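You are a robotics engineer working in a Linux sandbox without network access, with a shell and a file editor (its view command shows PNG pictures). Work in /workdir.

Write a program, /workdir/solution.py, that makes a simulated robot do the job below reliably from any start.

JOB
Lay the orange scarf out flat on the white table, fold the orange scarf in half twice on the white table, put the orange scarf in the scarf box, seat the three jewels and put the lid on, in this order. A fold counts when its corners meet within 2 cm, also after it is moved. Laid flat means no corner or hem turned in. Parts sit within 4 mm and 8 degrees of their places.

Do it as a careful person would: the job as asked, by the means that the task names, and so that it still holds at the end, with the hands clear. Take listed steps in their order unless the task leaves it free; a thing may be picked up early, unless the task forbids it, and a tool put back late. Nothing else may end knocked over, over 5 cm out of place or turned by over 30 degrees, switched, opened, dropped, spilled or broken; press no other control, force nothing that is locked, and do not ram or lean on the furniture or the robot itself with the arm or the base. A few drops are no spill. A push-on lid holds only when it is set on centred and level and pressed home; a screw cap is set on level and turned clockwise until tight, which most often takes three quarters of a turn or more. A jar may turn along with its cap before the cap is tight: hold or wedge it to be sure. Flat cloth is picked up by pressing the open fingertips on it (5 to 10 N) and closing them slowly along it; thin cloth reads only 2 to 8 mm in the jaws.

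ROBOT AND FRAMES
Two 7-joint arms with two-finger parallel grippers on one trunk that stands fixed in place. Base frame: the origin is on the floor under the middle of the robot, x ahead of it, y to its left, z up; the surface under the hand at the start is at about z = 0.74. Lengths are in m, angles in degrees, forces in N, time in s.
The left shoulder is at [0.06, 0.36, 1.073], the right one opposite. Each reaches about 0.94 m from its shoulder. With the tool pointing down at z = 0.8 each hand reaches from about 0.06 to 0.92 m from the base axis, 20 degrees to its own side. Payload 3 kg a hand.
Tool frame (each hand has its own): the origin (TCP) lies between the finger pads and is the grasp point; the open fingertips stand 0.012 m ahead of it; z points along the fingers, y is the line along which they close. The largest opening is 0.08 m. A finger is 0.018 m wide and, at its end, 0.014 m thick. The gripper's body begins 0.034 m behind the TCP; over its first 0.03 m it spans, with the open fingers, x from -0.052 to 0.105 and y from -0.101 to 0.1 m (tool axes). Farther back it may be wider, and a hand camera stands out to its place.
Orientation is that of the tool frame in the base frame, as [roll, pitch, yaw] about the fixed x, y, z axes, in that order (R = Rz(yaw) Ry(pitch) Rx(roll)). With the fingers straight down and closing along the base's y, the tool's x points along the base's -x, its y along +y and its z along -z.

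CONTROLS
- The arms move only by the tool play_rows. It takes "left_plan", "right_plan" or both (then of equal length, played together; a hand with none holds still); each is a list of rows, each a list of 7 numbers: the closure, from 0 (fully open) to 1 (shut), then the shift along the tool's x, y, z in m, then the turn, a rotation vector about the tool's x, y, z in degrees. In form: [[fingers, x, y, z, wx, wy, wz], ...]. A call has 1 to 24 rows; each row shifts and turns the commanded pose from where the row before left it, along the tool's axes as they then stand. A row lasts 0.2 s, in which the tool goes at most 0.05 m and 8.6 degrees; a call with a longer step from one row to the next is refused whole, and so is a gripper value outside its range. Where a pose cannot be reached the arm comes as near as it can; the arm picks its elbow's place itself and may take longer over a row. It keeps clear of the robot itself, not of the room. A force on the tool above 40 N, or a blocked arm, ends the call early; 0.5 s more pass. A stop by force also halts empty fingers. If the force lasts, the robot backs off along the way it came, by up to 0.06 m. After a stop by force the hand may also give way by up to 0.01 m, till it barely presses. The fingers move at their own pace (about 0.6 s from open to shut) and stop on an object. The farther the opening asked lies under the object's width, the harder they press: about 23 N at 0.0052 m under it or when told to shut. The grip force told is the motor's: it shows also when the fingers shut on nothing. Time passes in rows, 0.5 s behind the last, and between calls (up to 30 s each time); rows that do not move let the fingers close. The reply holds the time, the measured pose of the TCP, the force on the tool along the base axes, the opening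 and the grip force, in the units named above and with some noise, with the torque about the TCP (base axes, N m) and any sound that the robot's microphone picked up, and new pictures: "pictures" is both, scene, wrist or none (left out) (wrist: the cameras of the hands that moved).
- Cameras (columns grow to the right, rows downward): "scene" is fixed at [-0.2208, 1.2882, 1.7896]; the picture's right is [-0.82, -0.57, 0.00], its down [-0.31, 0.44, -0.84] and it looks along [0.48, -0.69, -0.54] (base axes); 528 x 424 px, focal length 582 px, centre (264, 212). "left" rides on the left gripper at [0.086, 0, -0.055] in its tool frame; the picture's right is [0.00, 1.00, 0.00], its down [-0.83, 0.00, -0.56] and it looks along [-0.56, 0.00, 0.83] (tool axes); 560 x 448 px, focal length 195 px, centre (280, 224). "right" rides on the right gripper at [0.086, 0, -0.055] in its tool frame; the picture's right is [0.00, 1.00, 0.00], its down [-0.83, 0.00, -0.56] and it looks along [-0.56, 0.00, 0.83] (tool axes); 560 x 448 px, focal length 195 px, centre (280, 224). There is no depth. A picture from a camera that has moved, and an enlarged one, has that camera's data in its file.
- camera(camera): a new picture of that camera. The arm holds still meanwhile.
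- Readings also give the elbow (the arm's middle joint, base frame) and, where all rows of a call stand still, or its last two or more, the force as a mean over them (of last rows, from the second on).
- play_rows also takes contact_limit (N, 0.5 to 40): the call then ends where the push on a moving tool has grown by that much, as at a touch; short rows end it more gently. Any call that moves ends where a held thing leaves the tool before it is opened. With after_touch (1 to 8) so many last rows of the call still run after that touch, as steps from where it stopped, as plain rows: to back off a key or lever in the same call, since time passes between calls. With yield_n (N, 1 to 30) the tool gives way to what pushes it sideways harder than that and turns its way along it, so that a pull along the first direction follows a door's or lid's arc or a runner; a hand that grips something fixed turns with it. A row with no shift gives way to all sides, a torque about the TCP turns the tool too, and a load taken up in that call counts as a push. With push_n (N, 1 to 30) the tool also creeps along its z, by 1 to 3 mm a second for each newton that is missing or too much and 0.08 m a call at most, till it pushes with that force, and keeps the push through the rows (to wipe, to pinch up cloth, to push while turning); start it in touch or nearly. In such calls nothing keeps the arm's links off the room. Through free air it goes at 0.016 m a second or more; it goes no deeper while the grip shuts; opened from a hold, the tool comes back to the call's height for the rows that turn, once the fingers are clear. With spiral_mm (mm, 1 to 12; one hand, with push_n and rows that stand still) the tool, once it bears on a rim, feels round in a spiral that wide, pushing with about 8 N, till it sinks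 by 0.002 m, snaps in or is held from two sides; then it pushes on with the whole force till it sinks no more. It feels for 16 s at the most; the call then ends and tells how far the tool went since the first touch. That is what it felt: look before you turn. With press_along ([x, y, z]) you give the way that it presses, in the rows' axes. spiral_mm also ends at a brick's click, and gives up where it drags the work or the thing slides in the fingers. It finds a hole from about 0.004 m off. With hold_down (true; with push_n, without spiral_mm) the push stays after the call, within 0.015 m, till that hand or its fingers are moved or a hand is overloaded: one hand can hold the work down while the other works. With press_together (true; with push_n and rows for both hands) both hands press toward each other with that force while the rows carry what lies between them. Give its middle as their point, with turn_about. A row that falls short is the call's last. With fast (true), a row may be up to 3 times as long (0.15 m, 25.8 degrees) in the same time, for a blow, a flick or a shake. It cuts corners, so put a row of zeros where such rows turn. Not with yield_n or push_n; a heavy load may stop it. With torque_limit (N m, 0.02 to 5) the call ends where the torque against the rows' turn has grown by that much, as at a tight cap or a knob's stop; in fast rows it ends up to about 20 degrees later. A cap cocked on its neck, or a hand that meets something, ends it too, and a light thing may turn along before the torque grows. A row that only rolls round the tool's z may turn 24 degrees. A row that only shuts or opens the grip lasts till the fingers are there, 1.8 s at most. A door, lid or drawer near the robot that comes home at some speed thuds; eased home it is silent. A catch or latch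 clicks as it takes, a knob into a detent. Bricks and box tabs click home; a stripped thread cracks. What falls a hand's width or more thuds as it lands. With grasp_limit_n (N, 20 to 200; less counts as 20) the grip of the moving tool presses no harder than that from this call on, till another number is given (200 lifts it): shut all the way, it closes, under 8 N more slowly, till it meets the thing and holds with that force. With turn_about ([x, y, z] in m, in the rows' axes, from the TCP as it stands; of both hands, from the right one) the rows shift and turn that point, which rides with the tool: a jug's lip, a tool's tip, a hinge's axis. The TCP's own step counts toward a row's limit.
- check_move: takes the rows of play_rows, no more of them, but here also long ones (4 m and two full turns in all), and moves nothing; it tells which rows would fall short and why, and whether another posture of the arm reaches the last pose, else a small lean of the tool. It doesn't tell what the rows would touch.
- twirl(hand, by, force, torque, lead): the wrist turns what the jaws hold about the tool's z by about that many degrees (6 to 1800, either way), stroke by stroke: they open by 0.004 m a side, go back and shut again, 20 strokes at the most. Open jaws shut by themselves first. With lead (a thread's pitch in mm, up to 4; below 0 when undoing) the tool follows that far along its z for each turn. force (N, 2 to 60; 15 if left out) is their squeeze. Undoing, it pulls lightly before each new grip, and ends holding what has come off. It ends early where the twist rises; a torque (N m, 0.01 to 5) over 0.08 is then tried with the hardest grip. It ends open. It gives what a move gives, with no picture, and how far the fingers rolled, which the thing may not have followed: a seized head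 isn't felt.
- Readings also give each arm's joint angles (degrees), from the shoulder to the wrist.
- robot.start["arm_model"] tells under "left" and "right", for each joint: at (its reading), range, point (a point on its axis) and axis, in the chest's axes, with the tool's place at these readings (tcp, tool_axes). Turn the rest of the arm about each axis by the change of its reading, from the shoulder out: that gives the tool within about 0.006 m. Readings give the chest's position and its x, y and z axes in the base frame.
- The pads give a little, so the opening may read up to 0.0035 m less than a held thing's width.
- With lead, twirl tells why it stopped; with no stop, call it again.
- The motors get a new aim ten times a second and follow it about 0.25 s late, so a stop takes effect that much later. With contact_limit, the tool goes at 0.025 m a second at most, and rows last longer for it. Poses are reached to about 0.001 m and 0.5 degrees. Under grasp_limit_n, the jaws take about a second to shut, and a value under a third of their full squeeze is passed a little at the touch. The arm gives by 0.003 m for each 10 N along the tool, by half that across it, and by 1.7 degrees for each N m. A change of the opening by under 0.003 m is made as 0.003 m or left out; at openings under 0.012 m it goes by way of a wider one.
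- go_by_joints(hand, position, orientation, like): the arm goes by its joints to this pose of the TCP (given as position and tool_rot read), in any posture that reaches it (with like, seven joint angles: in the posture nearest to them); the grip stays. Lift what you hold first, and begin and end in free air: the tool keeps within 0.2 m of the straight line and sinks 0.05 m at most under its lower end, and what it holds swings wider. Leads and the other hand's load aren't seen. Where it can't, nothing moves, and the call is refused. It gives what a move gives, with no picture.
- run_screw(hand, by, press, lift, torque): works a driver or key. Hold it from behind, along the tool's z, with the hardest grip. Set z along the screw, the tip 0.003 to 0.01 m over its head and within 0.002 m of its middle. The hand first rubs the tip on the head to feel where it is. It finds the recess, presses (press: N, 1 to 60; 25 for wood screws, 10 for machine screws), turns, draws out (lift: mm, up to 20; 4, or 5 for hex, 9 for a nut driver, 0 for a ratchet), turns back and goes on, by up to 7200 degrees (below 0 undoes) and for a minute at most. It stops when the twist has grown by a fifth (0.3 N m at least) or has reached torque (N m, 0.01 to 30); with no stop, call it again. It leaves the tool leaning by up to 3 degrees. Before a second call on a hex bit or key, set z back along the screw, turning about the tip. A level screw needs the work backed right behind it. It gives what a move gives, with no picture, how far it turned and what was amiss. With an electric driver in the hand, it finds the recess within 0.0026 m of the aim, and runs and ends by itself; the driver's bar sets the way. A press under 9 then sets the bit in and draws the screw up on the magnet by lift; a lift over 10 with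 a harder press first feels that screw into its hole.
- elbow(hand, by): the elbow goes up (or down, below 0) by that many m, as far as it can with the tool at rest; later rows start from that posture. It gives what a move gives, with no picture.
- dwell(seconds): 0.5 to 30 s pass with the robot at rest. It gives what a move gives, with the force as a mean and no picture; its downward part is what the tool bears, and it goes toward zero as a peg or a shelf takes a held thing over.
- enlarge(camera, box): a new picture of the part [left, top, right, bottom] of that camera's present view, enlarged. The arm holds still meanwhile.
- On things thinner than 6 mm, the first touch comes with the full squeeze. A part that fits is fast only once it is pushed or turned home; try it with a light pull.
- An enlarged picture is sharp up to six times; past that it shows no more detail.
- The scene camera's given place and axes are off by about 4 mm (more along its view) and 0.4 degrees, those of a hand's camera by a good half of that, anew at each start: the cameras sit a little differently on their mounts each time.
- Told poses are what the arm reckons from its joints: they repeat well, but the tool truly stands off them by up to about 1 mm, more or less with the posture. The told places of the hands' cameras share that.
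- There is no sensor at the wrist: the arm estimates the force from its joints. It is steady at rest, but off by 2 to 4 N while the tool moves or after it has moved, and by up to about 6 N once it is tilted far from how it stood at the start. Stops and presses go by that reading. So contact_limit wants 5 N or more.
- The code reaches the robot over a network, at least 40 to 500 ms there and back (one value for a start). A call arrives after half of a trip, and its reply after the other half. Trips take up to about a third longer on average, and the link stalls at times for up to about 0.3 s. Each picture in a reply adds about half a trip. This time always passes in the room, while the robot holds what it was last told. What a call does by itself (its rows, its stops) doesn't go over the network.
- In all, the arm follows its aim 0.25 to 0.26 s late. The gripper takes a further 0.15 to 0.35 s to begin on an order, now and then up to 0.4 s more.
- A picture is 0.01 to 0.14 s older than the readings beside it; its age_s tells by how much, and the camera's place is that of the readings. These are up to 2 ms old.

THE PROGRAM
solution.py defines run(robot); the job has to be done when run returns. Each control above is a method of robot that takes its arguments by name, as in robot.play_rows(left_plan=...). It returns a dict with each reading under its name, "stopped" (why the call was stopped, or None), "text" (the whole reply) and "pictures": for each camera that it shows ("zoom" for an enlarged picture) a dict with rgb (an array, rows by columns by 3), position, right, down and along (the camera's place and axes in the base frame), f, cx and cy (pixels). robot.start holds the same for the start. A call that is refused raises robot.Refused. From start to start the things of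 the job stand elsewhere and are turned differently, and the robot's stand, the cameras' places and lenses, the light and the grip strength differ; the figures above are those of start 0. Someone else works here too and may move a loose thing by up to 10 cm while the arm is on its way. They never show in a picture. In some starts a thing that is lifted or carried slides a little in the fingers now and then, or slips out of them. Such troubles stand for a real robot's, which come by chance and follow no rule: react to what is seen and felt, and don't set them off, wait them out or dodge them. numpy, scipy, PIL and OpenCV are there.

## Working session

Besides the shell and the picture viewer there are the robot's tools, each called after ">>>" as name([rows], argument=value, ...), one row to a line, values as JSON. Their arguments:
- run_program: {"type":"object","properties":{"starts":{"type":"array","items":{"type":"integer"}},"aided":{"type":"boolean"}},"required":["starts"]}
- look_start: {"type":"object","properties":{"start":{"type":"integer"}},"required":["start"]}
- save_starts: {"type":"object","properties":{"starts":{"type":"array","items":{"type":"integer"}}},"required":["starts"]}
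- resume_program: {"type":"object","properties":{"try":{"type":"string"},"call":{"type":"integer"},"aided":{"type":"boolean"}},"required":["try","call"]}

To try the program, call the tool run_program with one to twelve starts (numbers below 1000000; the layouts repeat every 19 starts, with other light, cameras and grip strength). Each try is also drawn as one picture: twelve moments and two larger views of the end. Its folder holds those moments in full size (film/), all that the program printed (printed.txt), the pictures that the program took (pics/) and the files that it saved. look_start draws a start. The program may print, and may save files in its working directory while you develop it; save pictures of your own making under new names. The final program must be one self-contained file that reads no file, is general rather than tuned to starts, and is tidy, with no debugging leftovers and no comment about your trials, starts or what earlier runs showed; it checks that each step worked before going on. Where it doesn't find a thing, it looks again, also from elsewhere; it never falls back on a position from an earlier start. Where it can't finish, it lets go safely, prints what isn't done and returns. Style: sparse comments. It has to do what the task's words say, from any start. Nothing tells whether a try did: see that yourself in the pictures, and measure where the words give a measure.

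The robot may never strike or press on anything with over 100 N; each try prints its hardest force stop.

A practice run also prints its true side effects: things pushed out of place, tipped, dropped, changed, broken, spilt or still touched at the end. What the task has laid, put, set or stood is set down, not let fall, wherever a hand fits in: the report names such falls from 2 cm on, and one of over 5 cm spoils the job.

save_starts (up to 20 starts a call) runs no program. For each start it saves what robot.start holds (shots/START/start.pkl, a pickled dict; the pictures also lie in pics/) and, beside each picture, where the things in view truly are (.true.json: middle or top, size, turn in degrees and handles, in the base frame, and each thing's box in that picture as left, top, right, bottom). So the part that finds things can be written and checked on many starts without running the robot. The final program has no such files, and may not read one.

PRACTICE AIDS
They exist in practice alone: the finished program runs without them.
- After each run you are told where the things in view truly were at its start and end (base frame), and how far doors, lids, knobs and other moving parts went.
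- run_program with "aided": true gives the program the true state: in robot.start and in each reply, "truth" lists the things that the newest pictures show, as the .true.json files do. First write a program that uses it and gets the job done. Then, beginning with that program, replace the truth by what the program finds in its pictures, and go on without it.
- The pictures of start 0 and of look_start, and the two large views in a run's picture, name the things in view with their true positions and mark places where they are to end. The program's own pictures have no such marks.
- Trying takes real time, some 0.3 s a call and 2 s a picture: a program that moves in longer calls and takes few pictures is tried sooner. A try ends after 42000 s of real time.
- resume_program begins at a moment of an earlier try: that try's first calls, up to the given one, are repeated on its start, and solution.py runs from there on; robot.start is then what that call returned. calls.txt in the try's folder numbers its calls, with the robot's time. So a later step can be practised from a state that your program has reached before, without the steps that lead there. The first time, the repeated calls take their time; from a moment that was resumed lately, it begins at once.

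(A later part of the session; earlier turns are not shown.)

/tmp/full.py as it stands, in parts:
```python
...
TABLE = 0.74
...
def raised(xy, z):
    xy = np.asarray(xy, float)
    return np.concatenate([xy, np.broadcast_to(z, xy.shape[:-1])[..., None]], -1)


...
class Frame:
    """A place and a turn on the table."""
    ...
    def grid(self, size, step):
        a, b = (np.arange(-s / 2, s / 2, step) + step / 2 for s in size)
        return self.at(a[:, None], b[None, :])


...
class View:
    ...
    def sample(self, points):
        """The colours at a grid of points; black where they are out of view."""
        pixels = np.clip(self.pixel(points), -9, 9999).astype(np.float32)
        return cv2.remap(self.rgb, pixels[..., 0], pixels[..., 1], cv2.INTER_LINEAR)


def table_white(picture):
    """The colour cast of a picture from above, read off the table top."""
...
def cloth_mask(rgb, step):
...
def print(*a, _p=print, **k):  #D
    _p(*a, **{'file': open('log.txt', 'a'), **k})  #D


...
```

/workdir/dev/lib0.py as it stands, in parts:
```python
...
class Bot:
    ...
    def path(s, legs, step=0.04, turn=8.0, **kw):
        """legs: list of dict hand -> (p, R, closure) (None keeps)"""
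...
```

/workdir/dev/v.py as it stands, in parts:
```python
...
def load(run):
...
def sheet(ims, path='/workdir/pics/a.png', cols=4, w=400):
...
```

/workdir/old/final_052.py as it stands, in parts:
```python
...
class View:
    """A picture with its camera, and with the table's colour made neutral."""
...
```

>>> run_program(starts=[200,201,202,203,204,205,206,207,208,209,210,211], aided=false)

```text
start 200: the program ran to its end; ended at 911 s after 340 calls; force stops 0; side effects: none; picture: runs/052_start200/film.png
truly, at the start (base frame, m): orange scarf middle [0.601, -0.034, 0.759], its own corners [[0.602, 0.106, 0.741], [0.679, 0.024, 0.741], [0.535, -0.069, 0.743], [0.608, 0.03, 0.794]], 21% lying open; white table top [0.635, 0.04, 0.74], turned 0.0 degrees; scarf box inside top [0.737, 0.391, 0.744], turned 117.0 degrees; scarf box middle [0.725, 0.416, 0.763], turned 27.0 degrees; scarf box lid middle [0.684, -0.374, 0.761], turned -30.0 degrees; scarf ring middle [0.432, -0.225, 0.752], turned 99.0 degrees; round brooch middle [0.475, -0.143, 0.749], turned 83.0 degrees; square brooch middle [0.445, -0.373, 0.749], turned -102.0 degrees
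truly, at the end (base frame, m): orange scarf middle [0.73, 0.393, 0.747], its own corners [[0.614, 0.432, 0.748], [0.626, 0.435, 0.757], [0.618, 0.436, 0.745], [0.622, 0.432, 0.746]], 27% lying open; white table top [0.635, 0.04, 0.74], turned 0.0 degrees; scarf box inside top [0.738, 0.391, 0.744], turned 117.0 degrees; scarf box middle [0.725, 0.416, 0.763], turned 27.0 degrees; scarf box lid middle [0.725, 0.416, 0.789], turned 27.0 degrees; round brooch middle [0.678, 0.513, 0.77], turned 13.0 degrees
Done.

start 201: the program ran to its end; ended at 2066 s after 793 calls; force stops 0; side effects: none; picture: runs/052_start201/film.png
truly, at the start (base frame, m): orange scarf middle [0.616, 0.0, 0.763], its own corners [[0.624, 0.125, 0.741], [0.702, 0.049, 0.741], [0.566, -0.035, 0.75], [0.618, 0.042, 0.793]], 20% lying open; white table top [0.685, 0.04, 0.74], turned 0.0 degrees; scarf box inside top [0.755, 0.299, 0.744], turned 159.0 degrees; scarf box middle [0.729, 0.309, 0.763], turned 69.0 degrees; scarf box lid middle [0.637, -0.392, 0.761], turned 172.0 degrees; scarf ring middle [0.507, -0.147, 0.752], turned -154.0 degrees; round brooch middle [0.461, -0.45, 0.749], turned -79.0 degrees; square brooch middle [0.46, -0.202, 0.749], turned 79.0 degrees
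truly, at the end (base frame, m): orange scarf middle [0.755, 0.291, 0.748], its own corners [[0.64, 0.251, 0.745], [0.647, 0.262, 0.746], [0.639, 0.252, 0.745], [0.647, 0.245, 0.757]], 26% lying open; white table top [0.685, 0.04, 0.74], turned 0.0 degrees; scarf box inside top [0.756, 0.299, 0.744], turned 159.0 degrees; scarf box middle [0.73, 0.309, 0.763], turned 69.0 degrees; scarf box lid middle [0.729, 0.31, 0.789], turned 69.0 degrees; scarf ring middle [0.605, 0.284, 0.768], turned -170.0 degrees; square brooch middle [0.653, 0.412, 0.77], turned 70.0 degrees
Trying again: the second corner was not pinched.
Trying again: the scarf does not hang over the edge.
Trying again: the pinch is too thick to be safe.
Trying again: the second corner was not pinched.
Trying again: the second corner was not pinched.
Done.

start 202: the program ran to its end; ended at 1815 s after 898 calls; force stops 0; side effects: none; picture: runs/052_start202/film.png
truly, at the start (base frame, m): orange scarf middle [0.566, -0.1, 0.763], its own corners [[0.574, 0.025, 0.741], [0.652, -0.051, 0.741], [0.516, -0.135, 0.75], [0.568, -0.058, 0.793]], 20% lying open; white table top [0.635, -0.06, 0.74], turned 0.0 degrees; scarf box inside top [0.659, 0.209, 0.744], turned 11.0 degrees; scarf box middle [0.686, 0.214, 0.763], turned -79.0 degrees; scarf box lid middle [0.688, -0.461, 0.761], turned -30.0 degrees; scarf ring middle [0.459, -0.026, 0.752], turned 102.0 degrees; round brooch middle [0.44, -0.128, 0.749], turned 3.0 degrees; square brooch middle [0.425, -0.219, 0.749], turned -38.0 degrees
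truly, at the end (base frame, m): orange scarf middle [0.646, 0.211, 0.747], its own corners [[0.555, 0.282, 0.748], [0.552, 0.285, 0.746], [0.554, 0.287, 0.745], [0.553, 0.283, 0.745]], 26% lying open; white table top [0.635, -0.06, 0.74], turned 0.0 degrees; scarf box inside top [0.658, 0.209, 0.744], turned 11.0 degrees; scarf box middle [0.686, 0.215, 0.763], turned -79.0 degrees; scarf box lid middle [0.594, 0.036, 0.79], turned 99.0 degrees; scarf ring middle [0.778, 0.302, 0.768], turned 143.0 degrees; round brooch middle [0.791, 0.234, 0.77], turned 35.0 degrees; square brooch middle [0.805, 0.167, 0.77], turned 11.0 degrees
Trying again: the second corner was not pinched.
Trying again: stopped in row 5 (right hand): the held thing left the tool; the commanded pose is now the measured one.
Trying again: stopped in row 5 (left hand): the held thing left the tool; the commanded pose is now the measured one.
While letting go: the lid was missed.
Trying again: the box or the lid is not where it was.
Trying again: the box or the lid is not where it was.
Trying again: the box or the lid is not where it was.
Trying again: the box or the lid is not where it was.
Trying again: the box or the lid is not where it was.
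Trying again: the box or the lid is not where it was.
Trying again: the box or the lid is not where it was.
Trying again: the box or the lid is not where it was.
Trying again: the box or the lid is not where it was.
Trying again: the box or the lid is not where it was.
Trying again: the box or the lid is not where it was.
Trying again: the box or the lid is not where it was.
Trying again: the box or the lid is not where it was.
Trying again: the box or the lid is not where it was.
Trying again: the box or the lid is not where it was.
Trying again: the box or the lid is not where it was.
Trying again: the box or the lid is not where it was.
Trying again: the box or the lid is not where it was.
Trying again: the box or the lid is not where it was.
Trying again: the box or the lid is not where it was.
Trying again: the box or the lid is not where it was.
Not done: putting the lid on.

start 203: the program ran to its end; ended at 943 s after 436 calls; force stops 1, the hardest at 40 N; side effects: none; picture: runs/052_start203/film.png
truly, at the start (base frame, m): orange scarf middle [0.664, -0.002, 0.761], its own corners [[0.662, 0.105, 0.741], [0.753, 0.035, 0.741], [0.572, -0.147, 0.741], [0.681, 0.059, 0.8]], 21% lying open; white table top [0.685, 0.04, 0.74], turned 0.0 degrees; scarf box inside top [0.714, 0.354, 0.744], turned 110.0 degrees; scarf box middle [0.704, 0.38, 0.763], turned 20.0 degrees; scarf box lid middle [0.723, -0.319, 0.761], turned -142.0 degrees; scarf ring middle [0.47, -0.285, 0.752], turned 46.0 degrees; round brooch middle [0.471, 0.092, 0.749], turned 144.0 degrees; square brooch middle [0.495, -0.361, 0.749], turned -63.0 degrees
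truly, at the end (base frame, m): orange scarf middle [0.708, 0.358, 0.747], its own corners [[0.594, 0.408, 0.745], [0.61, 0.415, 0.745], [0.599, 0.412, 0.745], [0.598, 0.408, 0.747]], 26% lying open; white table top [0.685, 0.04, 0.74], turned 0.0 degrees; scarf box inside top [0.715, 0.355, 0.744], turned 111.0 degrees; scarf box middle [0.705, 0.382, 0.763], turned 21.0 degrees; scarf box lid middle [0.705, 0.381, 0.789], turned -160.0 degrees; round brooch middle [0.668, 0.483, 0.77], turned 69.0 degrees
Trying again: stopped in row 5 (right hand): the held thing left the tool; the commanded pose is now the measured one.
Trying again: stopped in row 5 (left hand): the held thing left the tool; the commanded pose is now the measured one.
Trying again: the ring lay on its side.
Trying again: the square brooch was missed.
Trying again: stopped in row 1 (right hand): the held thing left the tool; the commanded pose is now the measured one.
Done.

start 204: the program ran to its end; ended at 2835 s after 1184 calls; force stops 1, the hardest at 40 N; side effects: none; picture: runs/052_start204/film.png
truly, at the start (base frame, m): orange scarf middle [0.616, 0.0, 0.763], its own corners [[0.624, 0.125, 0.741], [0.702, 0.049, 0.741], [0.566, -0.035, 0.75], [0.618, 0.042, 0.793]], 20% lying open; white table top [0.685, 0.04, 0.74], turned 0.0 degrees; scarf box inside top [0.653, 0.327, 0.744], turned 78.0 degrees; scarf box middle [0.658, 0.355, 0.763], turned -12.0 degrees; scarf box lid middle [0.684, -0.401, 0.761], turned 107.0 degrees; scarf ring middle [0.5, -0.076, 0.752], turned -1.0 degrees; round brooch middle [0.466, -0.394, 0.749], turned 135.0 degrees; square brooch middle [0.558, -0.163, 0.749], turned 65.0 degrees
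truly, at the end (base frame, m): orange scarf middle [0.638, 0.336, 0.747], its own corners [[0.54, 0.279, 0.754], [0.536, 0.275, 0.752], [0.536, 0.274, 0.753], [0.533, 0.278, 0.753]], 26% lying open; white table top [0.685, 0.04, 0.74], turned 0.0 degrees; scarf box inside top [0.638, 0.342, 0.744], turned 77.0 degrees; scarf box middle [0.644, 0.369, 0.763], turned -13.0 degrees; scarf box lid middle [0.643, 0.369, 0.789], turned -13.0 degrees; scarf ring middle [0.603, 0.489, 0.768], turned 29.0 degrees; square brooch middle [0.735, 0.458, 0.77], turned 168.0 degrees
Trying again: the second corner was not pinched.
Trying again: stopped in row 13 (left hand): the held thing left the tool; the commanded pose is now the measured one.
Trying again: the fingers met something above the ring.
Trying again: the fingers met something above the ring.
Trying again: the fingers met something above the ring.
Trying again: the fingers met something above the ring.
Trying again: the fingers met something above the ring.
Trying again: the fingers met something above the ring.
Trying again: the fingers met something above the ring.
Trying again: the fingers met something above the ring.
Trying again: the fingers met something above the ring.
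Trying again: the fingers met something above the ring.
Trying again: the fingers met something above the ring.
Trying again: the fingers met something above the ring.
Trying again: the fingers met something above the ring.
Trying again: the fingers met something above the ring.
Trying again: the fingers met something above the ring.
Trying again: the fingers met something above the ring.
Trying again: the fingers met something above the ring.
Trying again: the fingers met something above the ring.
Trying again: the fingers met something above the ring.
Trying again: the fingers met something above the ring.
Trying again: stopped in row 3 (left hand): the held thing left the tool; the commanded pose is now the measured one.
Done.

start 205: the program ran to its end; ended at 761 s after 346 calls; force stops 1, the hardest at 40 N; side effects: none; picture: runs/052_start205/film.png
truly, at the start (base frame, m): orange scarf middle [0.566, 0.05, 0.763], its own corners [[0.574, 0.175, 0.741], [0.652, 0.099, 0.741], [0.516, 0.015, 0.75], [0.568, 0.092, 0.793]], 20% lying open; white table top [0.635, 0.09, 0.74], turned 0.0 degrees; scarf box inside top [0.652, 0.372, 0.744], turned -157.0 degrees; scarf box middle [0.626, 0.361, 0.763], turned 113.0 degrees; scarf box lid middle [0.661, -0.229, 0.761], turned 97.0 degrees; scarf ring middle [0.412, -0.158, 0.752], turned -131.0 degrees; round brooch middle [0.507, -0.418, 0.749], turned -106.0 degrees; square brooch middle [0.44, -0.063, 0.749], turned -128.0 degrees
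truly, at the end (base frame, m): orange scarf middle [0.643, 0.371, 0.747], its own corners [[0.545, 0.414, 0.745], [0.552, 0.417, 0.758], [0.558, 0.428, 0.748], [0.566, 0.43, 0.746]], 25% lying open; white table top [0.635, 0.09, 0.74], turned 0.0 degrees; scarf box inside top [0.652, 0.373, 0.744], turned -157.0 degrees; scarf box middle [0.626, 0.361, 0.763], turned 113.0 degrees; scarf box lid middle [0.626, 0.362, 0.789], turned -67.0 degrees; scarf ring middle [0.554, 0.257, 0.768], turned -133.0 degrees; square brooch middle [0.5, 0.381, 0.77], turned 113.0 degrees
Trying again: the box or the lid is not where it was.
Done.

start 206: the program ran to its end; ended at 754 s after 334 calls; force stops 1, the hardest at 40 N; side effects: none; picture: runs/052_start206/film.png
truly, at the start (base frame, m): orange scarf middle [0.634, -0.006, 0.761], its own corners [[0.633, 0.096, 0.741], [0.718, 0.047, 0.741], [0.602, -0.068, 0.767], [0.615, 0.049, 0.759]], 21% lying open; white table top [0.685, -0.01, 0.74], turned 0.0 degrees; scarf box inside top [0.65, 0.323, 0.744], turned -58.0 degrees; scarf box middle [0.665, 0.299, 0.763], turned -148.0 degrees; scarf box lid middle [0.755, -0.36, 0.761], turned -44.0 degrees; scarf ring middle [0.529, -0.051, 0.752], turned -2.0 degrees; round brooch middle [0.509, -0.43, 0.749], turned -14.0 degrees; square brooch middle [0.46, -0.169, 0.749], turned -103.0 degrees
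truly, at the end (base frame, m): orange scarf middle [0.643, 0.324, 0.746], its own corners [[0.53, 0.349, 0.757], [0.53, 0.348, 0.745], [0.526, 0.352, 0.746], [0.526, 0.352, 0.747]], 26% lying open; white table top [0.685, -0.01, 0.74], turned 0.0 degrees; scarf box inside top [0.65, 0.323, 0.744], turned -58.0 degrees; scarf box middle [0.665, 0.299, 0.763], turned -148.0 degrees; scarf box lid middle [0.665, 0.3, 0.789], turned -149.0 degrees; scarf ring middle [0.78, 0.242, 0.768], turned -58.0 degrees; square brooch middle [0.665, 0.171, 0.77], turned -148.0 degrees
Done.

start 207: the program ran to its end; ended at 929 s after 429 calls; force stops 2, the hardest at 40 N; side effects: none; picture: runs/052_start207/film.png
truly, at the start (base frame, m): orange scarf middle [0.565, -0.026, 0.759], its own corners [[0.608, 0.077, 0.741], [0.654, -0.004, 0.741], [0.517, -0.048, 0.771], [0.578, 0.024, 0.774]], 20% lying open; white table top [0.685, -0.06, 0.74], turned 0.0 degrees; scarf box inside top [0.743, 0.292, 0.744], turned -71.0 degrees; scarf box middle [0.752, 0.266, 0.763], turned -161.0 degrees; scarf box lid middle [0.754, -0.402, 0.761], turned 89.0 degrees; scarf ring middle [0.487, -0.216, 0.752], turned 30.0 degrees; round brooch middle [0.511, -0.282, 0.749], turned -122.0 degrees; square brooch middle [0.496, -0.482, 0.749], turned 162.0 degrees
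truly, at the end (base frame, m): orange scarf middle [0.751, 0.282, 0.748], its own corners [[0.645, 0.342, 0.745], [0.65, 0.338, 0.747], [0.645, 0.345, 0.745], [0.655, 0.347, 0.746]], 26% lying open; white table top [0.685, -0.06, 0.74], turned 0.0 degrees; scarf box inside top [0.754, 0.28, 0.744], turned -74.0 degrees; scarf box middle [0.761, 0.253, 0.763], turned -164.0 degrees; scarf box lid middle [0.761, 0.254, 0.789], turned -164.0 degrees; scarf ring middle [0.857, 0.17, 0.768], turned 83.0 degrees
Trying again: the ring did not go into its place.
Trying again: stopped in row 1 (left hand): the force on the tool passed its limit at 40 N (the readings are from after the stop); the commanded pose is now the measured one.
Done.

start 208: the program ran to its end; ended at 861 s after 375 calls; force stops 0; side effects: none; picture: runs/052_start208/film.png
truly, at the start (base frame, m): orange scarf middle [0.611, -0.062, 0.764], its own corners [[0.577, 0.056, 0.741], [0.673, 0.013, 0.741], [0.588, -0.11, 0.766], [0.572, -0.019, 0.774]], 18% lying open; scarf box inside top [0.576, 0.335, 0.744], turned -112.0 degrees; scarf box middle [0.566, 0.309, 0.763], turned 158.0 degrees; scarf box lid middle [0.647, -0.459, 0.761], turned -71.0 degrees; scarf ring middle [0.466, -0.08, 0.752], turned 25.0 degrees; round brooch middle [0.532, -0.261, 0.749], turned 111.0 degrees; square brooch middle [0.449, -0.241, 0.749], turned -67.0 degrees
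truly, at the end (base frame, m): orange scarf middle [0.57, 0.328, 0.747], its own corners [[0.455, 0.285, 0.748], [0.47, 0.28, 0.759], [0.455, 0.286, 0.745], [0.458, 0.294, 0.745]], 26% lying open; white table top [0.635, -0.01, 0.74], turned 0.0 degrees; scarf box inside top [0.578, 0.334, 0.744], turned -112.0 degrees; scarf box middle [0.568, 0.308, 0.763], turned 158.0 degrees; scarf box lid middle [0.567, 0.308, 0.789], turned -22.0 degrees; scarf ring middle [0.59, 0.182, 0.768], turned -91.0 degrees; round brooch middle [0.527, 0.208, 0.77], turned -12.0 degrees; square brooch middle [0.464, 0.233, 0.77], turned 158.0 degrees
Trying again: the ring was missed.
Trying again: stopped in row 20 (left hand): the held thing left the tool; the commanded pose is now the measured one.
Trying again: stopped in row 5 (left hand): the held thing left the tool; the commanded pose is now the measured one.
While letting go: something slipped from the fingers.
Done.

start 209: the program ran to its end; ended at 1020 s after 431 calls; force stops 0; side effects: none; picture: runs/052_start209/film.png
truly, at the start (base frame, m): orange scarf middle [0.652, 0.003, 0.756], its own corners [[0.654, 0.109, 0.741], [0.726, 0.046, 0.741], [0.629, -0.033, 0.773], [0.673, 0.074, 0.767]], 25% lying open; white table top [0.685, 0.04, 0.74], turned 0.0 degrees; scarf box inside top [0.602, 0.358, 0.744], turned -65.0 degrees; scarf box middle [0.614, 0.333, 0.763], turned -155.0 degrees; scarf box lid middle [0.762, -0.361, 0.761], turned 109.0 degrees; scarf ring middle [0.499, -0.017, 0.752], turned -67.0 degrees; round brooch middle [0.484, -0.106, 0.749], turned -86.0 degrees; square brooch middle [0.507, -0.329, 0.749], turned 110.0 degrees
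truly, at the end (base frame, m): orange scarf middle [0.596, 0.359, 0.748], its own corners [[0.485, 0.408, 0.745], [0.489, 0.397, 0.752], [0.485, 0.404, 0.753], [0.492, 0.41, 0.747]], 26% lying open; white table top [0.685, 0.04, 0.74], turned 0.0 degrees; scarf box inside top [0.602, 0.359, 0.744], turned -65.0 degrees; scarf box middle [0.614, 0.333, 0.763], turned -155.0 degrees; scarf box lid middle [0.613, 0.333, 0.789], turned 24.0 degrees; scarf ring middle [0.721, 0.264, 0.768], turned -146.0 degrees; round brooch middle [0.658, 0.236, 0.77], turned -157.0 degrees
Done.

start 210: the program ran to its end; ended at 1260 s after 484 calls; force stops 1, the hardest at 40 N; side effects: none; picture: runs/052_start210/film.png
truly, at the start (base frame, m): orange scarf middle [0.543, 0.06, 0.764], its own corners [[0.542, 0.173, 0.741], [0.622, 0.086, 0.741], [0.506, 0.031, 0.765], [0.564, 0.115, 0.782]], 19% lying open; white table top [0.635, 0.09, 0.74], turned 0.0 degrees; scarf box inside top [0.688, 0.38, 0.744], turned -8.0 degrees; scarf box middle [0.716, 0.376, 0.763], turned -98.0 degrees; scarf box lid middle [0.68, -0.291, 0.761], turned -72.0 degrees; scarf ring middle [0.416, 0.143, 0.752], turned 15.0 degrees; round brooch middle [0.462, -0.359, 0.749], turned -123.0 degrees; square brooch middle [0.429, 0.007, 0.749], turned 51.0 degrees
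truly, at the end (base frame, m): orange scarf middle [0.683, 0.378, 0.747], its own corners [[0.588, 0.302, 0.748], [0.588, 0.302, 0.745], [0.598, 0.305, 0.752], [0.591, 0.306, 0.752]], 26% lying open; white table top [0.635, 0.09, 0.74], turned 0.0 degrees; scarf box inside top [0.689, 0.382, 0.744], turned -7.0 degrees; scarf box middle [0.717, 0.378, 0.763], turned -97.0 degrees; scarf box lid middle [0.716, 0.379, 0.789], turned 83.0 degrees; scarf ring middle [0.833, 0.431, 0.768], turned 14.0 degrees; square brooch middle [0.816, 0.298, 0.77], turned 83.0 degrees
Trying again: the square brooch was missed.
Trying again: stopped in row 15 (left hand): the force on the tool passed its limit at 40 N (the readings are from after the stop); the commanded pose is now the measured one.
Trying again: the pinch is too thick to be safe.
Done.

start 211: the program ran to its end; ended at 1175 s after 505 calls; force stops 0; side effects: none; picture: runs/052_start211/film.png
truly, at the start (base frame, m): orange scarf middle [0.553, 0.088, 0.762], its own corners [[0.536, 0.191, 0.741], [0.618, 0.127, 0.741], [0.529, 0.06, 0.761], [0.563, 0.158, 0.783]], 20% lying open; white table top [0.635, 0.09, 0.74], turned 0.0 degrees; scarf box inside top [0.71, 0.357, 0.744], turned 139.0 degrees; scarf box middle [0.689, 0.376, 0.763], turned 49.0 degrees; scarf box lid middle [0.732, -0.268, 0.761], turned 92.0 degrees; scarf ring middle [0.54, -0.116, 0.752], turned -127.0 degrees; round brooch middle [0.49, -0.31, 0.749], turned -172.0 degrees; square brooch middle [0.463, -0.427, 0.749], turned 36.0 degrees
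truly, at the end (base frame, m): orange scarf middle [0.706, 0.352, 0.747], its own corners [[0.585, 0.351, 0.745], [0.594, 0.344, 0.757], [0.585, 0.351, 0.753], [0.589, 0.358, 0.748]], 26% lying open; white table top [0.635, 0.09, 0.74], turned 0.0 degrees; scarf box inside top [0.711, 0.358, 0.744], turned 139.0 degrees; scarf box middle [0.69, 0.376, 0.763], turned 49.0 degrees; scarf box lid middle [0.69, 0.377, 0.789], turned 50.0 degrees; scarf ring middle [0.563, 0.396, 0.768], turned -169.0 degrees
Trying again: the pinch is too thick to be safe.
Trying again: stopped in row 8 (right hand): the held thing left the tool; the commanded pose is now the measured one.
Trying again: stopped in row 12 (right hand): the held thing left the tool; the commanded pose is now the measured one.
Done.
```

```bash
cd /workdir; cat > dev/end52.py <<'E'
import numpy as np
R={200:([0.73,0.393],[[0.614,0.432,0.748],[0.626,0.435,0.757],[0.618,0.436,0.745],[0.622,0.432,0.746]]),
201:([0.755,0.291],[[0.64,0.251,0.745],[0.647,0.262,0.746],[0.639,0.252,0.745],[0.647,0.245,0.757]]),
202:([0.646,0.211],[[0.555,0.282,0.748],[0.552,0.285,0.746],[0.554,0.287,0.745],[0.553,0.283,0.745]]),
203:([0.708,0.358],[[0.594,0.408,0.745],[0.61,0.415,0.745],[0.599,0.412,0.745],[0.598,0.408,0.747]]),
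204:([0.638,0.336],[[0.54,0.279,0.754],[0.536,0.275,0.752],[0.536,0.274,0.753],[0.533,0.278,0.753]]),
205:([0.643,0.371],[[0.545,0.414,0.745],[0.552,0.417,0.758],[0.558,0.428,0.748],[0.566,0.43,0.746]]),
206:([0.643,0.324],[[0.53,0.349,0.757],[0.53,0.348,0.745],[0.526,0.352,0.746],[0.526,0.352,0.747]]),
207:([0.751,0.282],[[0.645,0.342,0.745],[0.65,0.338,0.747],[0.645,0.345,0.745],[0.655,0.347,0.746]]),
208:([0.57,0.328],[[0.455,0.285,0.748],[0.47,0.28,0.759],[0.455,0.286,0.745],[0.458,0.294,0.745]]),
209:([0.596,0.359],[[0.485,0.408,0.745],[0.489,0.397,0.752],[0.485,0.404,0.753],[0.492,0.41,0.747]]),
210:([0.683,0.378],[[0.588,0.302,0.748],[0.588,0.302,0.745],[0.598,0.305,0.752],[0.591,0.306,0.752]]),
211:([0.706,0.352],[[0.585,0.351,0.745],[0.594,0.344,0.757],[0.585,0.351,0.753],[0.589,0.358,0.748]])}
if __name__=='__main__':
  for k,(m,c) in R.items():
    c=np.array(c)*1000; d=np.linalg.norm(c[:,None]-c,axis=-1); dxy=np.linalg.norm(c[:,None,:2]-c[:,:2],axis=-1)
    w=c[:,:2].mean(0)-np.array(m)*1000; a=np.arctan2(w[1],w[0])-np.pi/4; A=np.array([[np.cos(a),np.sin(a)],[-np.sin(a),np.cos(a)]])
    p=(c[:,:2]-c[:,:2].mean(0))@A.T
    print(k,'3D %.1f xy %.1f'%(d.max(),dxy.max()),np.unravel_index(d.argmax(),(4,4)),' '.join('(%3.0f,%3.0f,%2.0f)'%(u,v,z-744) for (u,v),z in zip(p,c[:,2])))
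E
python3 dev/end52.py | sed 's/np.int64//g'; ls runs/052_start205; ls runs/052_start205/pics | head -8; ls runs/052_start205/pics | wc -l; head -c 700 runs/052_start205/calls.txt; cat runs/052_start205/pics/$(ls runs/052_start205/pics | grep json | tail -1); ls -l --time-style=full-iso runs/052_start*/film.png | awk '{print $7,$9}'
```

```text
200 3D 15.3 xy 12.4 ((0), (1)) (  1,  6, 4) ( -1, -6,13) (  3,  1, 1) ( -2, -1, 2)
201 3D 20.2 xy 17.0 ((1), (3)) (  2,  3, 1) (  1,-10, 2) (  4,  2, 1) ( -7,  5,13)
202 3D 5.9 xy 5.1 ((0), (2)) ( -2, -1, 4) (  1,  1, 2) (  3, -1, 1) ( -1,  1, 1)
203 3D 17.5 xy 17.5 ((0), (1)) ( -1,  7, 1) (  1,-11, 1) (  2,  1, 1) ( -2,  3, 3)
204 3D 7.1 xy 7.1 ((0), (3)) ( -3, -3,10) ( -0,  2, 8) ( -0,  2, 9) (  4, -1, 9)
205 3D 26.4 xy 26.4 ((0), (3)) ( -5, 12, 1) ( -4,  4,14) (  5, -4, 4) (  5,-12, 2)
206 3D 12.1 xy 5.7 ((0), (2)) ( -2, -1,13) ( -3, -0, 1) (  3,  1, 2) (  3,  1, 3)
207 3D 11.2 xy 11.2 ((0), (3)) ( -0,  4, 1) ( -5,  0, 3) (  3,  3, 1) (  2, -7, 2)
208 3D 23.2 xy 18.4 ((1), (3)) (  4,  3, 4) (-12,  1,15) (  4,  2, 1) (  5, -6, 1)
209 3D 14.2 xy 13.3 ((1), (3)) (  4,  1, 1) ( -8,  2, 8) (  0,  3, 9) (  3, -6, 3)
210 3D 12.6 xy 10.4 ((1), (2)) (  3,  2, 4) (  3,  2, 1) ( -7, -2, 8) (  0, -2, 8)
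211 3D 17.4 xy 14.9 ((1), (3)) (  2,  2, 1) ( -9,  1,13) (  2,  2, 9) (  4, -6, 4)
calls.txt
film
film.png
pics
printed.txt
solution.py
000_left.json
000_left.png
000_right.json
000_right.png
000_scene.json
000_scene.png
002_zoom.json
002_zoom.png
116
1 2.5 s play_rows
2 2.7 s enlarge
3 2.9 s enlarge
4 6.2 s play_rows
5 6.3 s enlarge
6 11.8 s play_rows
7 14.7 s play_rows
8 14.8 s enlarge
9 17.4 s play_rows
10 17.6 s enlarge
11 20.4 s play_rows
12 20.5 s enlarge
13 24.7 s play_rows
14 27.0 s play_rows
15 27.1 s enlarge
16 29.8 s play_rows
17 29.9 s enlarge
18 32.6 s play_rows
19 32.7 s enlarge
20 36.6 s play_rows
21 36.7 s enlarge
22 38.6 s play_rows
23 38.8 s enlarge
24 42.7 s play_rows
25 44.5 s play_rows
26 46.4 s play_rows
27 47.8 s play_rows
28 52.8 s play_rows
29 54.2 s play_rows
30 56.9 s play_rows
31 58.7 s play_rows
32 63.0 s play_rows
33 63.1 s enlarge
34 64.7 s play_rows
35 66.5 s play_rows
36 68.4 s play_rows
37 69.8 s play_row{"position": [0.5912, 0.4419, 0.8932], "right": [0.9155, 0.4023, -0.0018], "down": [0.333, -0.7552, 0.5646], "along": [0.2258, -0.5174, -0.8254], "f": 195.1, "cx": 280.0, "cy": 224.0, "age_s": 0.037}00:00:00.000000000 runs/052_start200/film.png
00:00:00.000000000 runs/052_start201/film.png
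00:00:00.000000000 runs/052_start202/film.png
00:00:00.000000000 runs/052_start203/film.png
00:00:00.000000000 runs/052_start204/film.png
00:00:00.000000000 runs/052_start205/film.png
00:00:00.000000000 runs/052_start206/film.png
00:00:00.000000000 runs/052_start207/film.png
00:00:00.000000000 runs/052_start208/film.png
00:00:00.000000000 runs/052_start209/film.png
00:00:00.000000000 runs/052_start210/film.png
00:00:00.000000000 runs/052_start211/film.png
```

View /workdir/runs/052_start202/film.png

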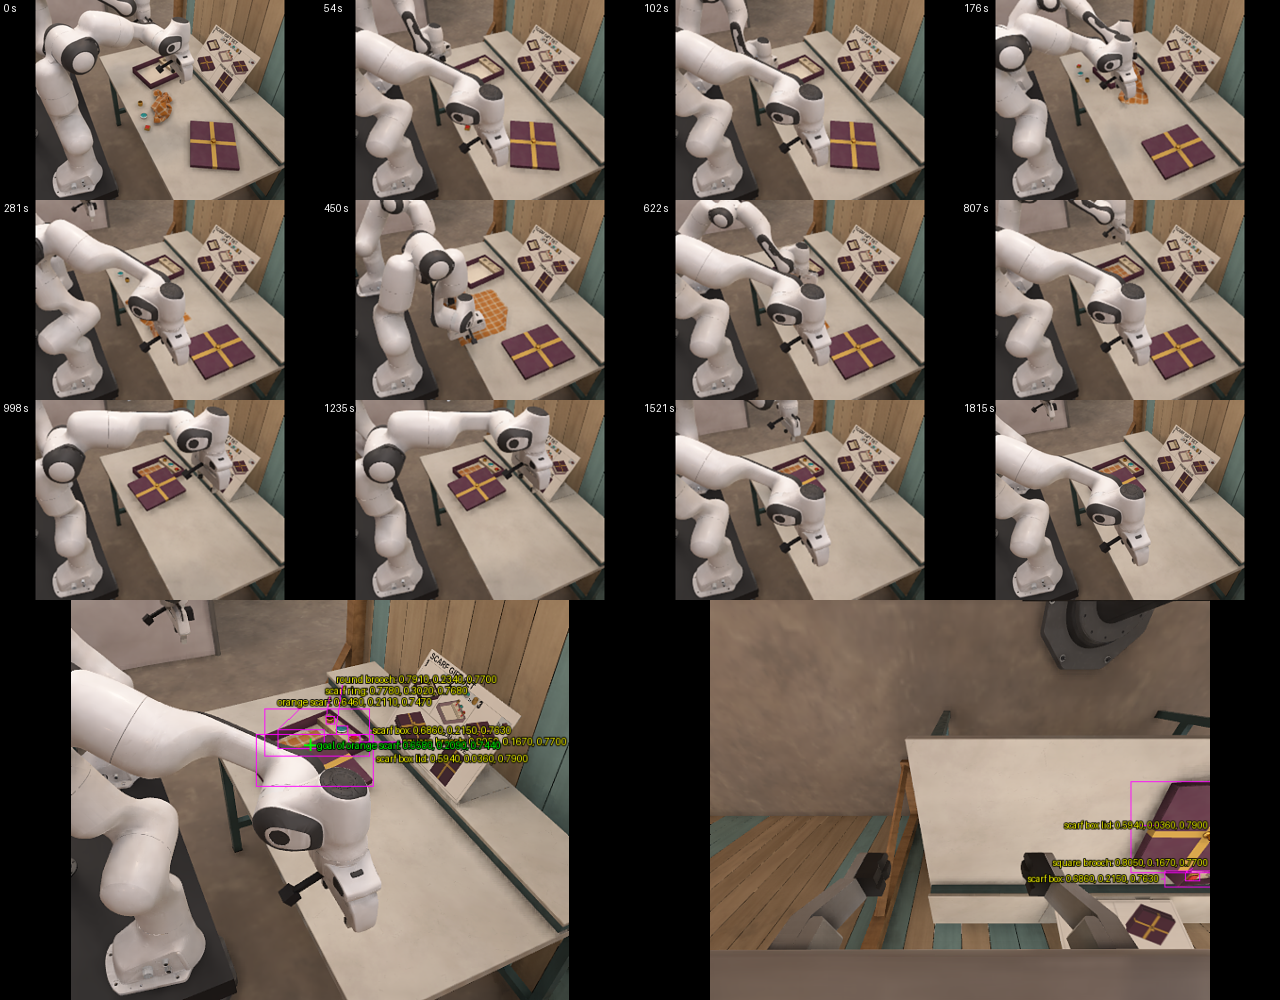

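```bash
cd /workdir; cat > dev/fv.py <<'E'
# pictures of final builds
import sys,glob,json,numpy as np,cv2
sys.path[:0]=['/workdir/old','/workdir/dev']
from final_052 import *
from v import sheet
def pics(run):
    r,s=run.split('_'); out=[]
    for f in sorted(glob.glob(f'/workdir/runs/{r}_start{s}/pics/*_zoom.json'),key=lambda f:int(f.split('/')[-1].split('_')[0])):
        j=json.load(open(f)); j['n']=int(f.split('/')[-1].split('_')[0]); j['file']=f[:-4]+'png'; out.append(j)
    return out
def view(j,white=None):
    j=dict(j,rgb=cv2.imread(j['file'])[...,::-1]); return View(j,np.ones(3) if white is None else white,np.zeros(6))
if __name__=='__main__':
    ims=[];kw={}
    for a in sys.argv[1:]:
        if '=' in a: k,v=a.split('='); kw[k]=int(v); continue
        run,_,sel=a.partition(':'); P=pics(run)
        if not sel: print(run,' '.join(f"{p['n']}@{p['position'][2]:.2f}" for p in P)); continue
        for x in sel.split(','):
            a0,b0=map(int,x.split('..')) if '..' in x else (int(x),int(x))
            ims+=[(cv2.imread(p['file'])[...,::-1],f"{run[-3:]}:{p['n']}") for p in P if a0<=p['n']<=b0]
    if ims: sheet(ims,**kw)
E
python3 dev/fv.py 052_205 052_208 052_203 052_211; python3 dev/fv.py 052_201 052_204 052_202 | sed 's/.*\(.\{700\}\)$/\1/'; cat runs/052_start205/pics/002_zoom.json
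```

```text
052_205 2@1.24 3@1.24 6@1.24 10@1.05 13@1.18 15@1.05 19@1.06 22@1.18 24@1.05 27@1.18 29@0.92 43@0.92 56@1.18 68@1.30 70@1.30 73@1.05 92@1.08 109@1.15 129@1.19 158@1.18 166@1.18 174@1.19 182@1.18 193@0.96 194@0.95 196@0.90 197@0.91 204@1.19 220@1.19 229@1.19 240@0.96 241@0.96 243@0.89 244@0.89 251@1.19 259@1.18 261@1.06 268@1.19 283@1.06 290@1.06 293@1.03 295@0.92 309@0.92 321@1.04 323@0.92 337@1.03 339@0.92 355@1.05 360@1.26 361@1.26 363@1.26 367@1.05 378@1.06 382@1.06 389@0.89
052_208 2@1.24 3@1.23 6@1.24 10@1.05 13@1.18 15@1.06 19@1.06 22@1.17 24@1.05 27@1.19 29@0.92 41@1.30 42@1.30 44@1.30 47@0.92 61@0.92 74@0.92 88@1.26 89@1.25 91@1.26 94@1.19 107@1.07 125@1.16 144@1.19 165@1.19 173@1.19 192@1.19 212@1.18 220@1.19 231@0.95 232@0.95 234@0.90 235@0.92 242@1.19 258@1.18 266@1.18 277@0.96 278@0.95 280@0.89 281@0.89 288@1.19 296@1.19 298@1.05 305@1.19 322@1.05 329@1.06 332@1.04 334@0.92 347@1.04 350@0.92 361@1.24 362@1.23 364@1.24 366@1.04 368@0.92 382@1.04 384@0.92 399@1.05 410@1.06 413@1.06 419@0.89
052_203 2@1.24 3@1.23 6@1.23 10@1.05 13@1.18 15@1.05 19@1.06 22@1.17 24@1.06 27@1.19 29@0.92 42@1.18 54@1.31 56@1.30 59@1.06 69@1.25 71@1.25 74@1.05 93@1.07 108@1.16 128@1.19 140@1.19 148@1.18 166@1.19 187@1.19 194@1.19 206@0.96 207@0.96 209@0.90 210@0.90 216@1.19 233@1.19 241@1.19 252@0.95 253@0.95 255@0.89 256@0.89 263@1.19 271@1.19 274@1.05 280@1.18 295@1.06 303@1.06 306@0.92 318@1.03 320@0.92 330@1.23 331@1.23 333@1.24 335@1.03 338@0.92 348@0.92 363@1.30 364@1.30 366@1.31 368@1.03 370@0.92 384@1.04 386@0.92 401@0.92 410@1.25 411@1.25 413@1.26 416@0.92 428@1.24 429@1.24 431@1.24 434@0.92 445@1.03 448@0.92 463@1.05 475@1.06 477@1.05 483@0.89
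052_211 2@1.24 3@1.23 6@1.24 10@1.05 13@1.17 15@1.05 19@1.06 22@1.17 24@1.06 27@1.19 29@0.92 42@1.19 59@1.30 60@1.30 63@1.30 68@1.19 79@1.25 81@1.25 84@1.05 102@1.08 117@1.16 136@1.18 157@1.19 165@1.19 184@1.19 205@1.19 217@1.08 231@1.16 248@1.19 256@1.18 272@1.19 292@1.19 299@1.19 318@1.18 337@1.19 345@1.18 355@0.96 356@0.95 358@0.90 359@0.91 366@1.19 381@1.19 390@1.19 400@0.95 401@0.95 403@0.89 404@0.89 411@1.19 419@1.19 421@1.05 427@1.19 442@1.05 449@1.06 451@1.03 453@0.92 468@0.92 479@1.03 482@0.92 496@0.92 507@1.24 508@1.23 510@1.24 513@1.04 515@0.92 529@1.05 541@1.30 542@1.30 544@1.30 546@1.05 548@1.05 554@0.90
97@1.19 205@1.19 213@1.19 218@1.24 219@1.24 221@1.24 223@1.19 231@1.18 241@1.19 248@1.19 269@1.19 277@1.19 293@1.19 307@1.31 308@1.31 310@1.31 312@1.19 320@1.19 336@1.19 343@1.19 360@1.19 371@1.07 384@1.16 399@1.18 411@1.07 423@1.16 440@1.19 452@1.07 465@1.16 481@1.19 493@1.08 506@1.16 518@1.26 519@1.26 521@1.26 523@1.19 535@1.07 547@1.16 558@1.24 559@1.23 561@1.23 563@1.19 574@1.08 587@1.16 601@1.18 620@1.19 627@1.19 643@1.19 661@1.19 668@1.19 679@0.96 680@0.96 682@0.90 683@0.91 689@1.19 704@1.19 713@1.19 723@0.95 724@0.95 726@0.89 727@0.89 733@1.19 741@1.18 743@1.06 750@1.19 764@1.06 771@1.06 773@1.03 775@0.92 789@0.92 801@1.04 803@0.92 816@1.04 818@0.92 832@1.06 844@1.06 848@1.06 854@0.90
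1.23 950@1.23 954@0.95 962@1.31 963@1.30 965@1.31 967@0.95 975@1.26 976@1.25 978@1.26 980@0.95 989@1.23 990@1.23 992@1.24 996@0.95 1004@1.31 1005@1.30 1007@1.30 1009@0.95 1017@1.26 1018@1.25 1020@1.26 1022@0.95 1030@1.24 1031@1.24 1033@1.23 1035@0.95 1043@1.31 1044@1.30 1046@1.31 1048@0.95 1057@1.25 1058@1.26 1060@1.26 1062@0.95 1070@1.24 1071@1.23 1073@1.24 1077@0.95 1085@1.31 1086@1.31 1088@1.30 1090@0.95 1098@1.25 1099@1.25 1101@1.25 1103@0.95 1111@1.24 1112@1.24 1114@1.24 1116@0.95 1124@1.31 1125@1.30 1127@1.30 1129@0.95 1140@1.03 1142@0.92 1154@1.25 1155@1.25 1157@1.26 1161@0.95 1171@1.04 1173@0.92 1187@0.92 1198@1.04 1201@0.92 1214@1.04 1216@0.92 1231@1.05 1242@1.06 1244@1.06 1250@0.89
00@1.05 805@1.30 806@1.30 808@1.30 810@1.25 811@1.25 813@1.25 815@1.23 816@1.23 818@1.24 820@1.05 822@1.06 827@1.30 828@1.30 830@1.30 832@1.26 833@1.25 835@1.26 837@1.23 838@1.24 840@1.24 845@1.05 847@1.06 852@1.31 853@1.31 855@1.30 857@1.26 858@1.25 860@1.25 862@1.24 863@1.23 865@1.23 867@1.06 869@1.06 874@1.30 875@1.30 877@1.30 879@1.26 880@1.25 882@1.26 884@1.23 885@1.23 887@1.23 889@1.05 891@1.06 897@1.30 898@1.30 900@1.30 902@1.26 903@1.25 905@1.26 907@1.23 908@1.23 910@1.23 912@1.05 914@1.06 919@1.31 920@1.30 922@1.31 924@1.26 925@1.25 927@1.25 929@1.23 930@1.23 932@1.23 936@1.05 938@1.06 944@1.31 945@1.30 947@1.31 949@1.26 950@1.25 952@1.26 954@1.23 955@1.23 957@1.23 959@1.05 961@1.06
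{"position": [0.4538, 0.3999, 1.2355], "right": [-0.0008, 1.0, 0.0015], "down": [0.8268, -0.0002, 0.5626], "along": [0.5626, 0.0017, -0.8268], "f": 312.2, "cx": 280.0, "cy": 358.4, "age_s": 0.017}
```

```bash
cd /workdir; cat > dev/fr.py <<'E'
# rectified crops round the cloth: fr.py size run:n,n,...
import sys; sys.path[:0]=['/workdir/dev']
from fv import *
ims=[];kw=dict(cols=6,w=320)
for a in sys.argv[1:]:
    if '=' in a: k,v=a.split('='); kw[k]=int(v); continue
    run,_,sel=a.partition(':'); P=pics(run); wh=table_white(dict(P[0],rgb=cv2.imread(P[0]['file'])[...,::-1]))
    for n in map(int,sel.split(',')):
        p=[q for q in P if q['n']==n][0]; v=view(p,wh)
        g=Frame((0.6,v.origin[1])).grid((0.55,0.7),0.002); pts=g[cloth_mask(v.sample(raised(g,TABLE+.003)),0.002)]
        if not len(pts): continue
        c=(pts.min(0)+pts.max(0))/2; s=np.ptp(pts,axis=0).max()+.04
        g=Frame(c,180).grid((s,s*1.25),s/500); ims.append((v.sample(raised(g,TABLE+.003)),f'{run[-3:]}:{n}'))
sheet(ims,**kw)
E
python3 dev/fr.py cols=5 w=400 052_205:182,204,220,229,251,259,268,283,290 052_205:174 052_208:220,242,258,266,288,296,305,322,329,212
```

```text
(no output)
```

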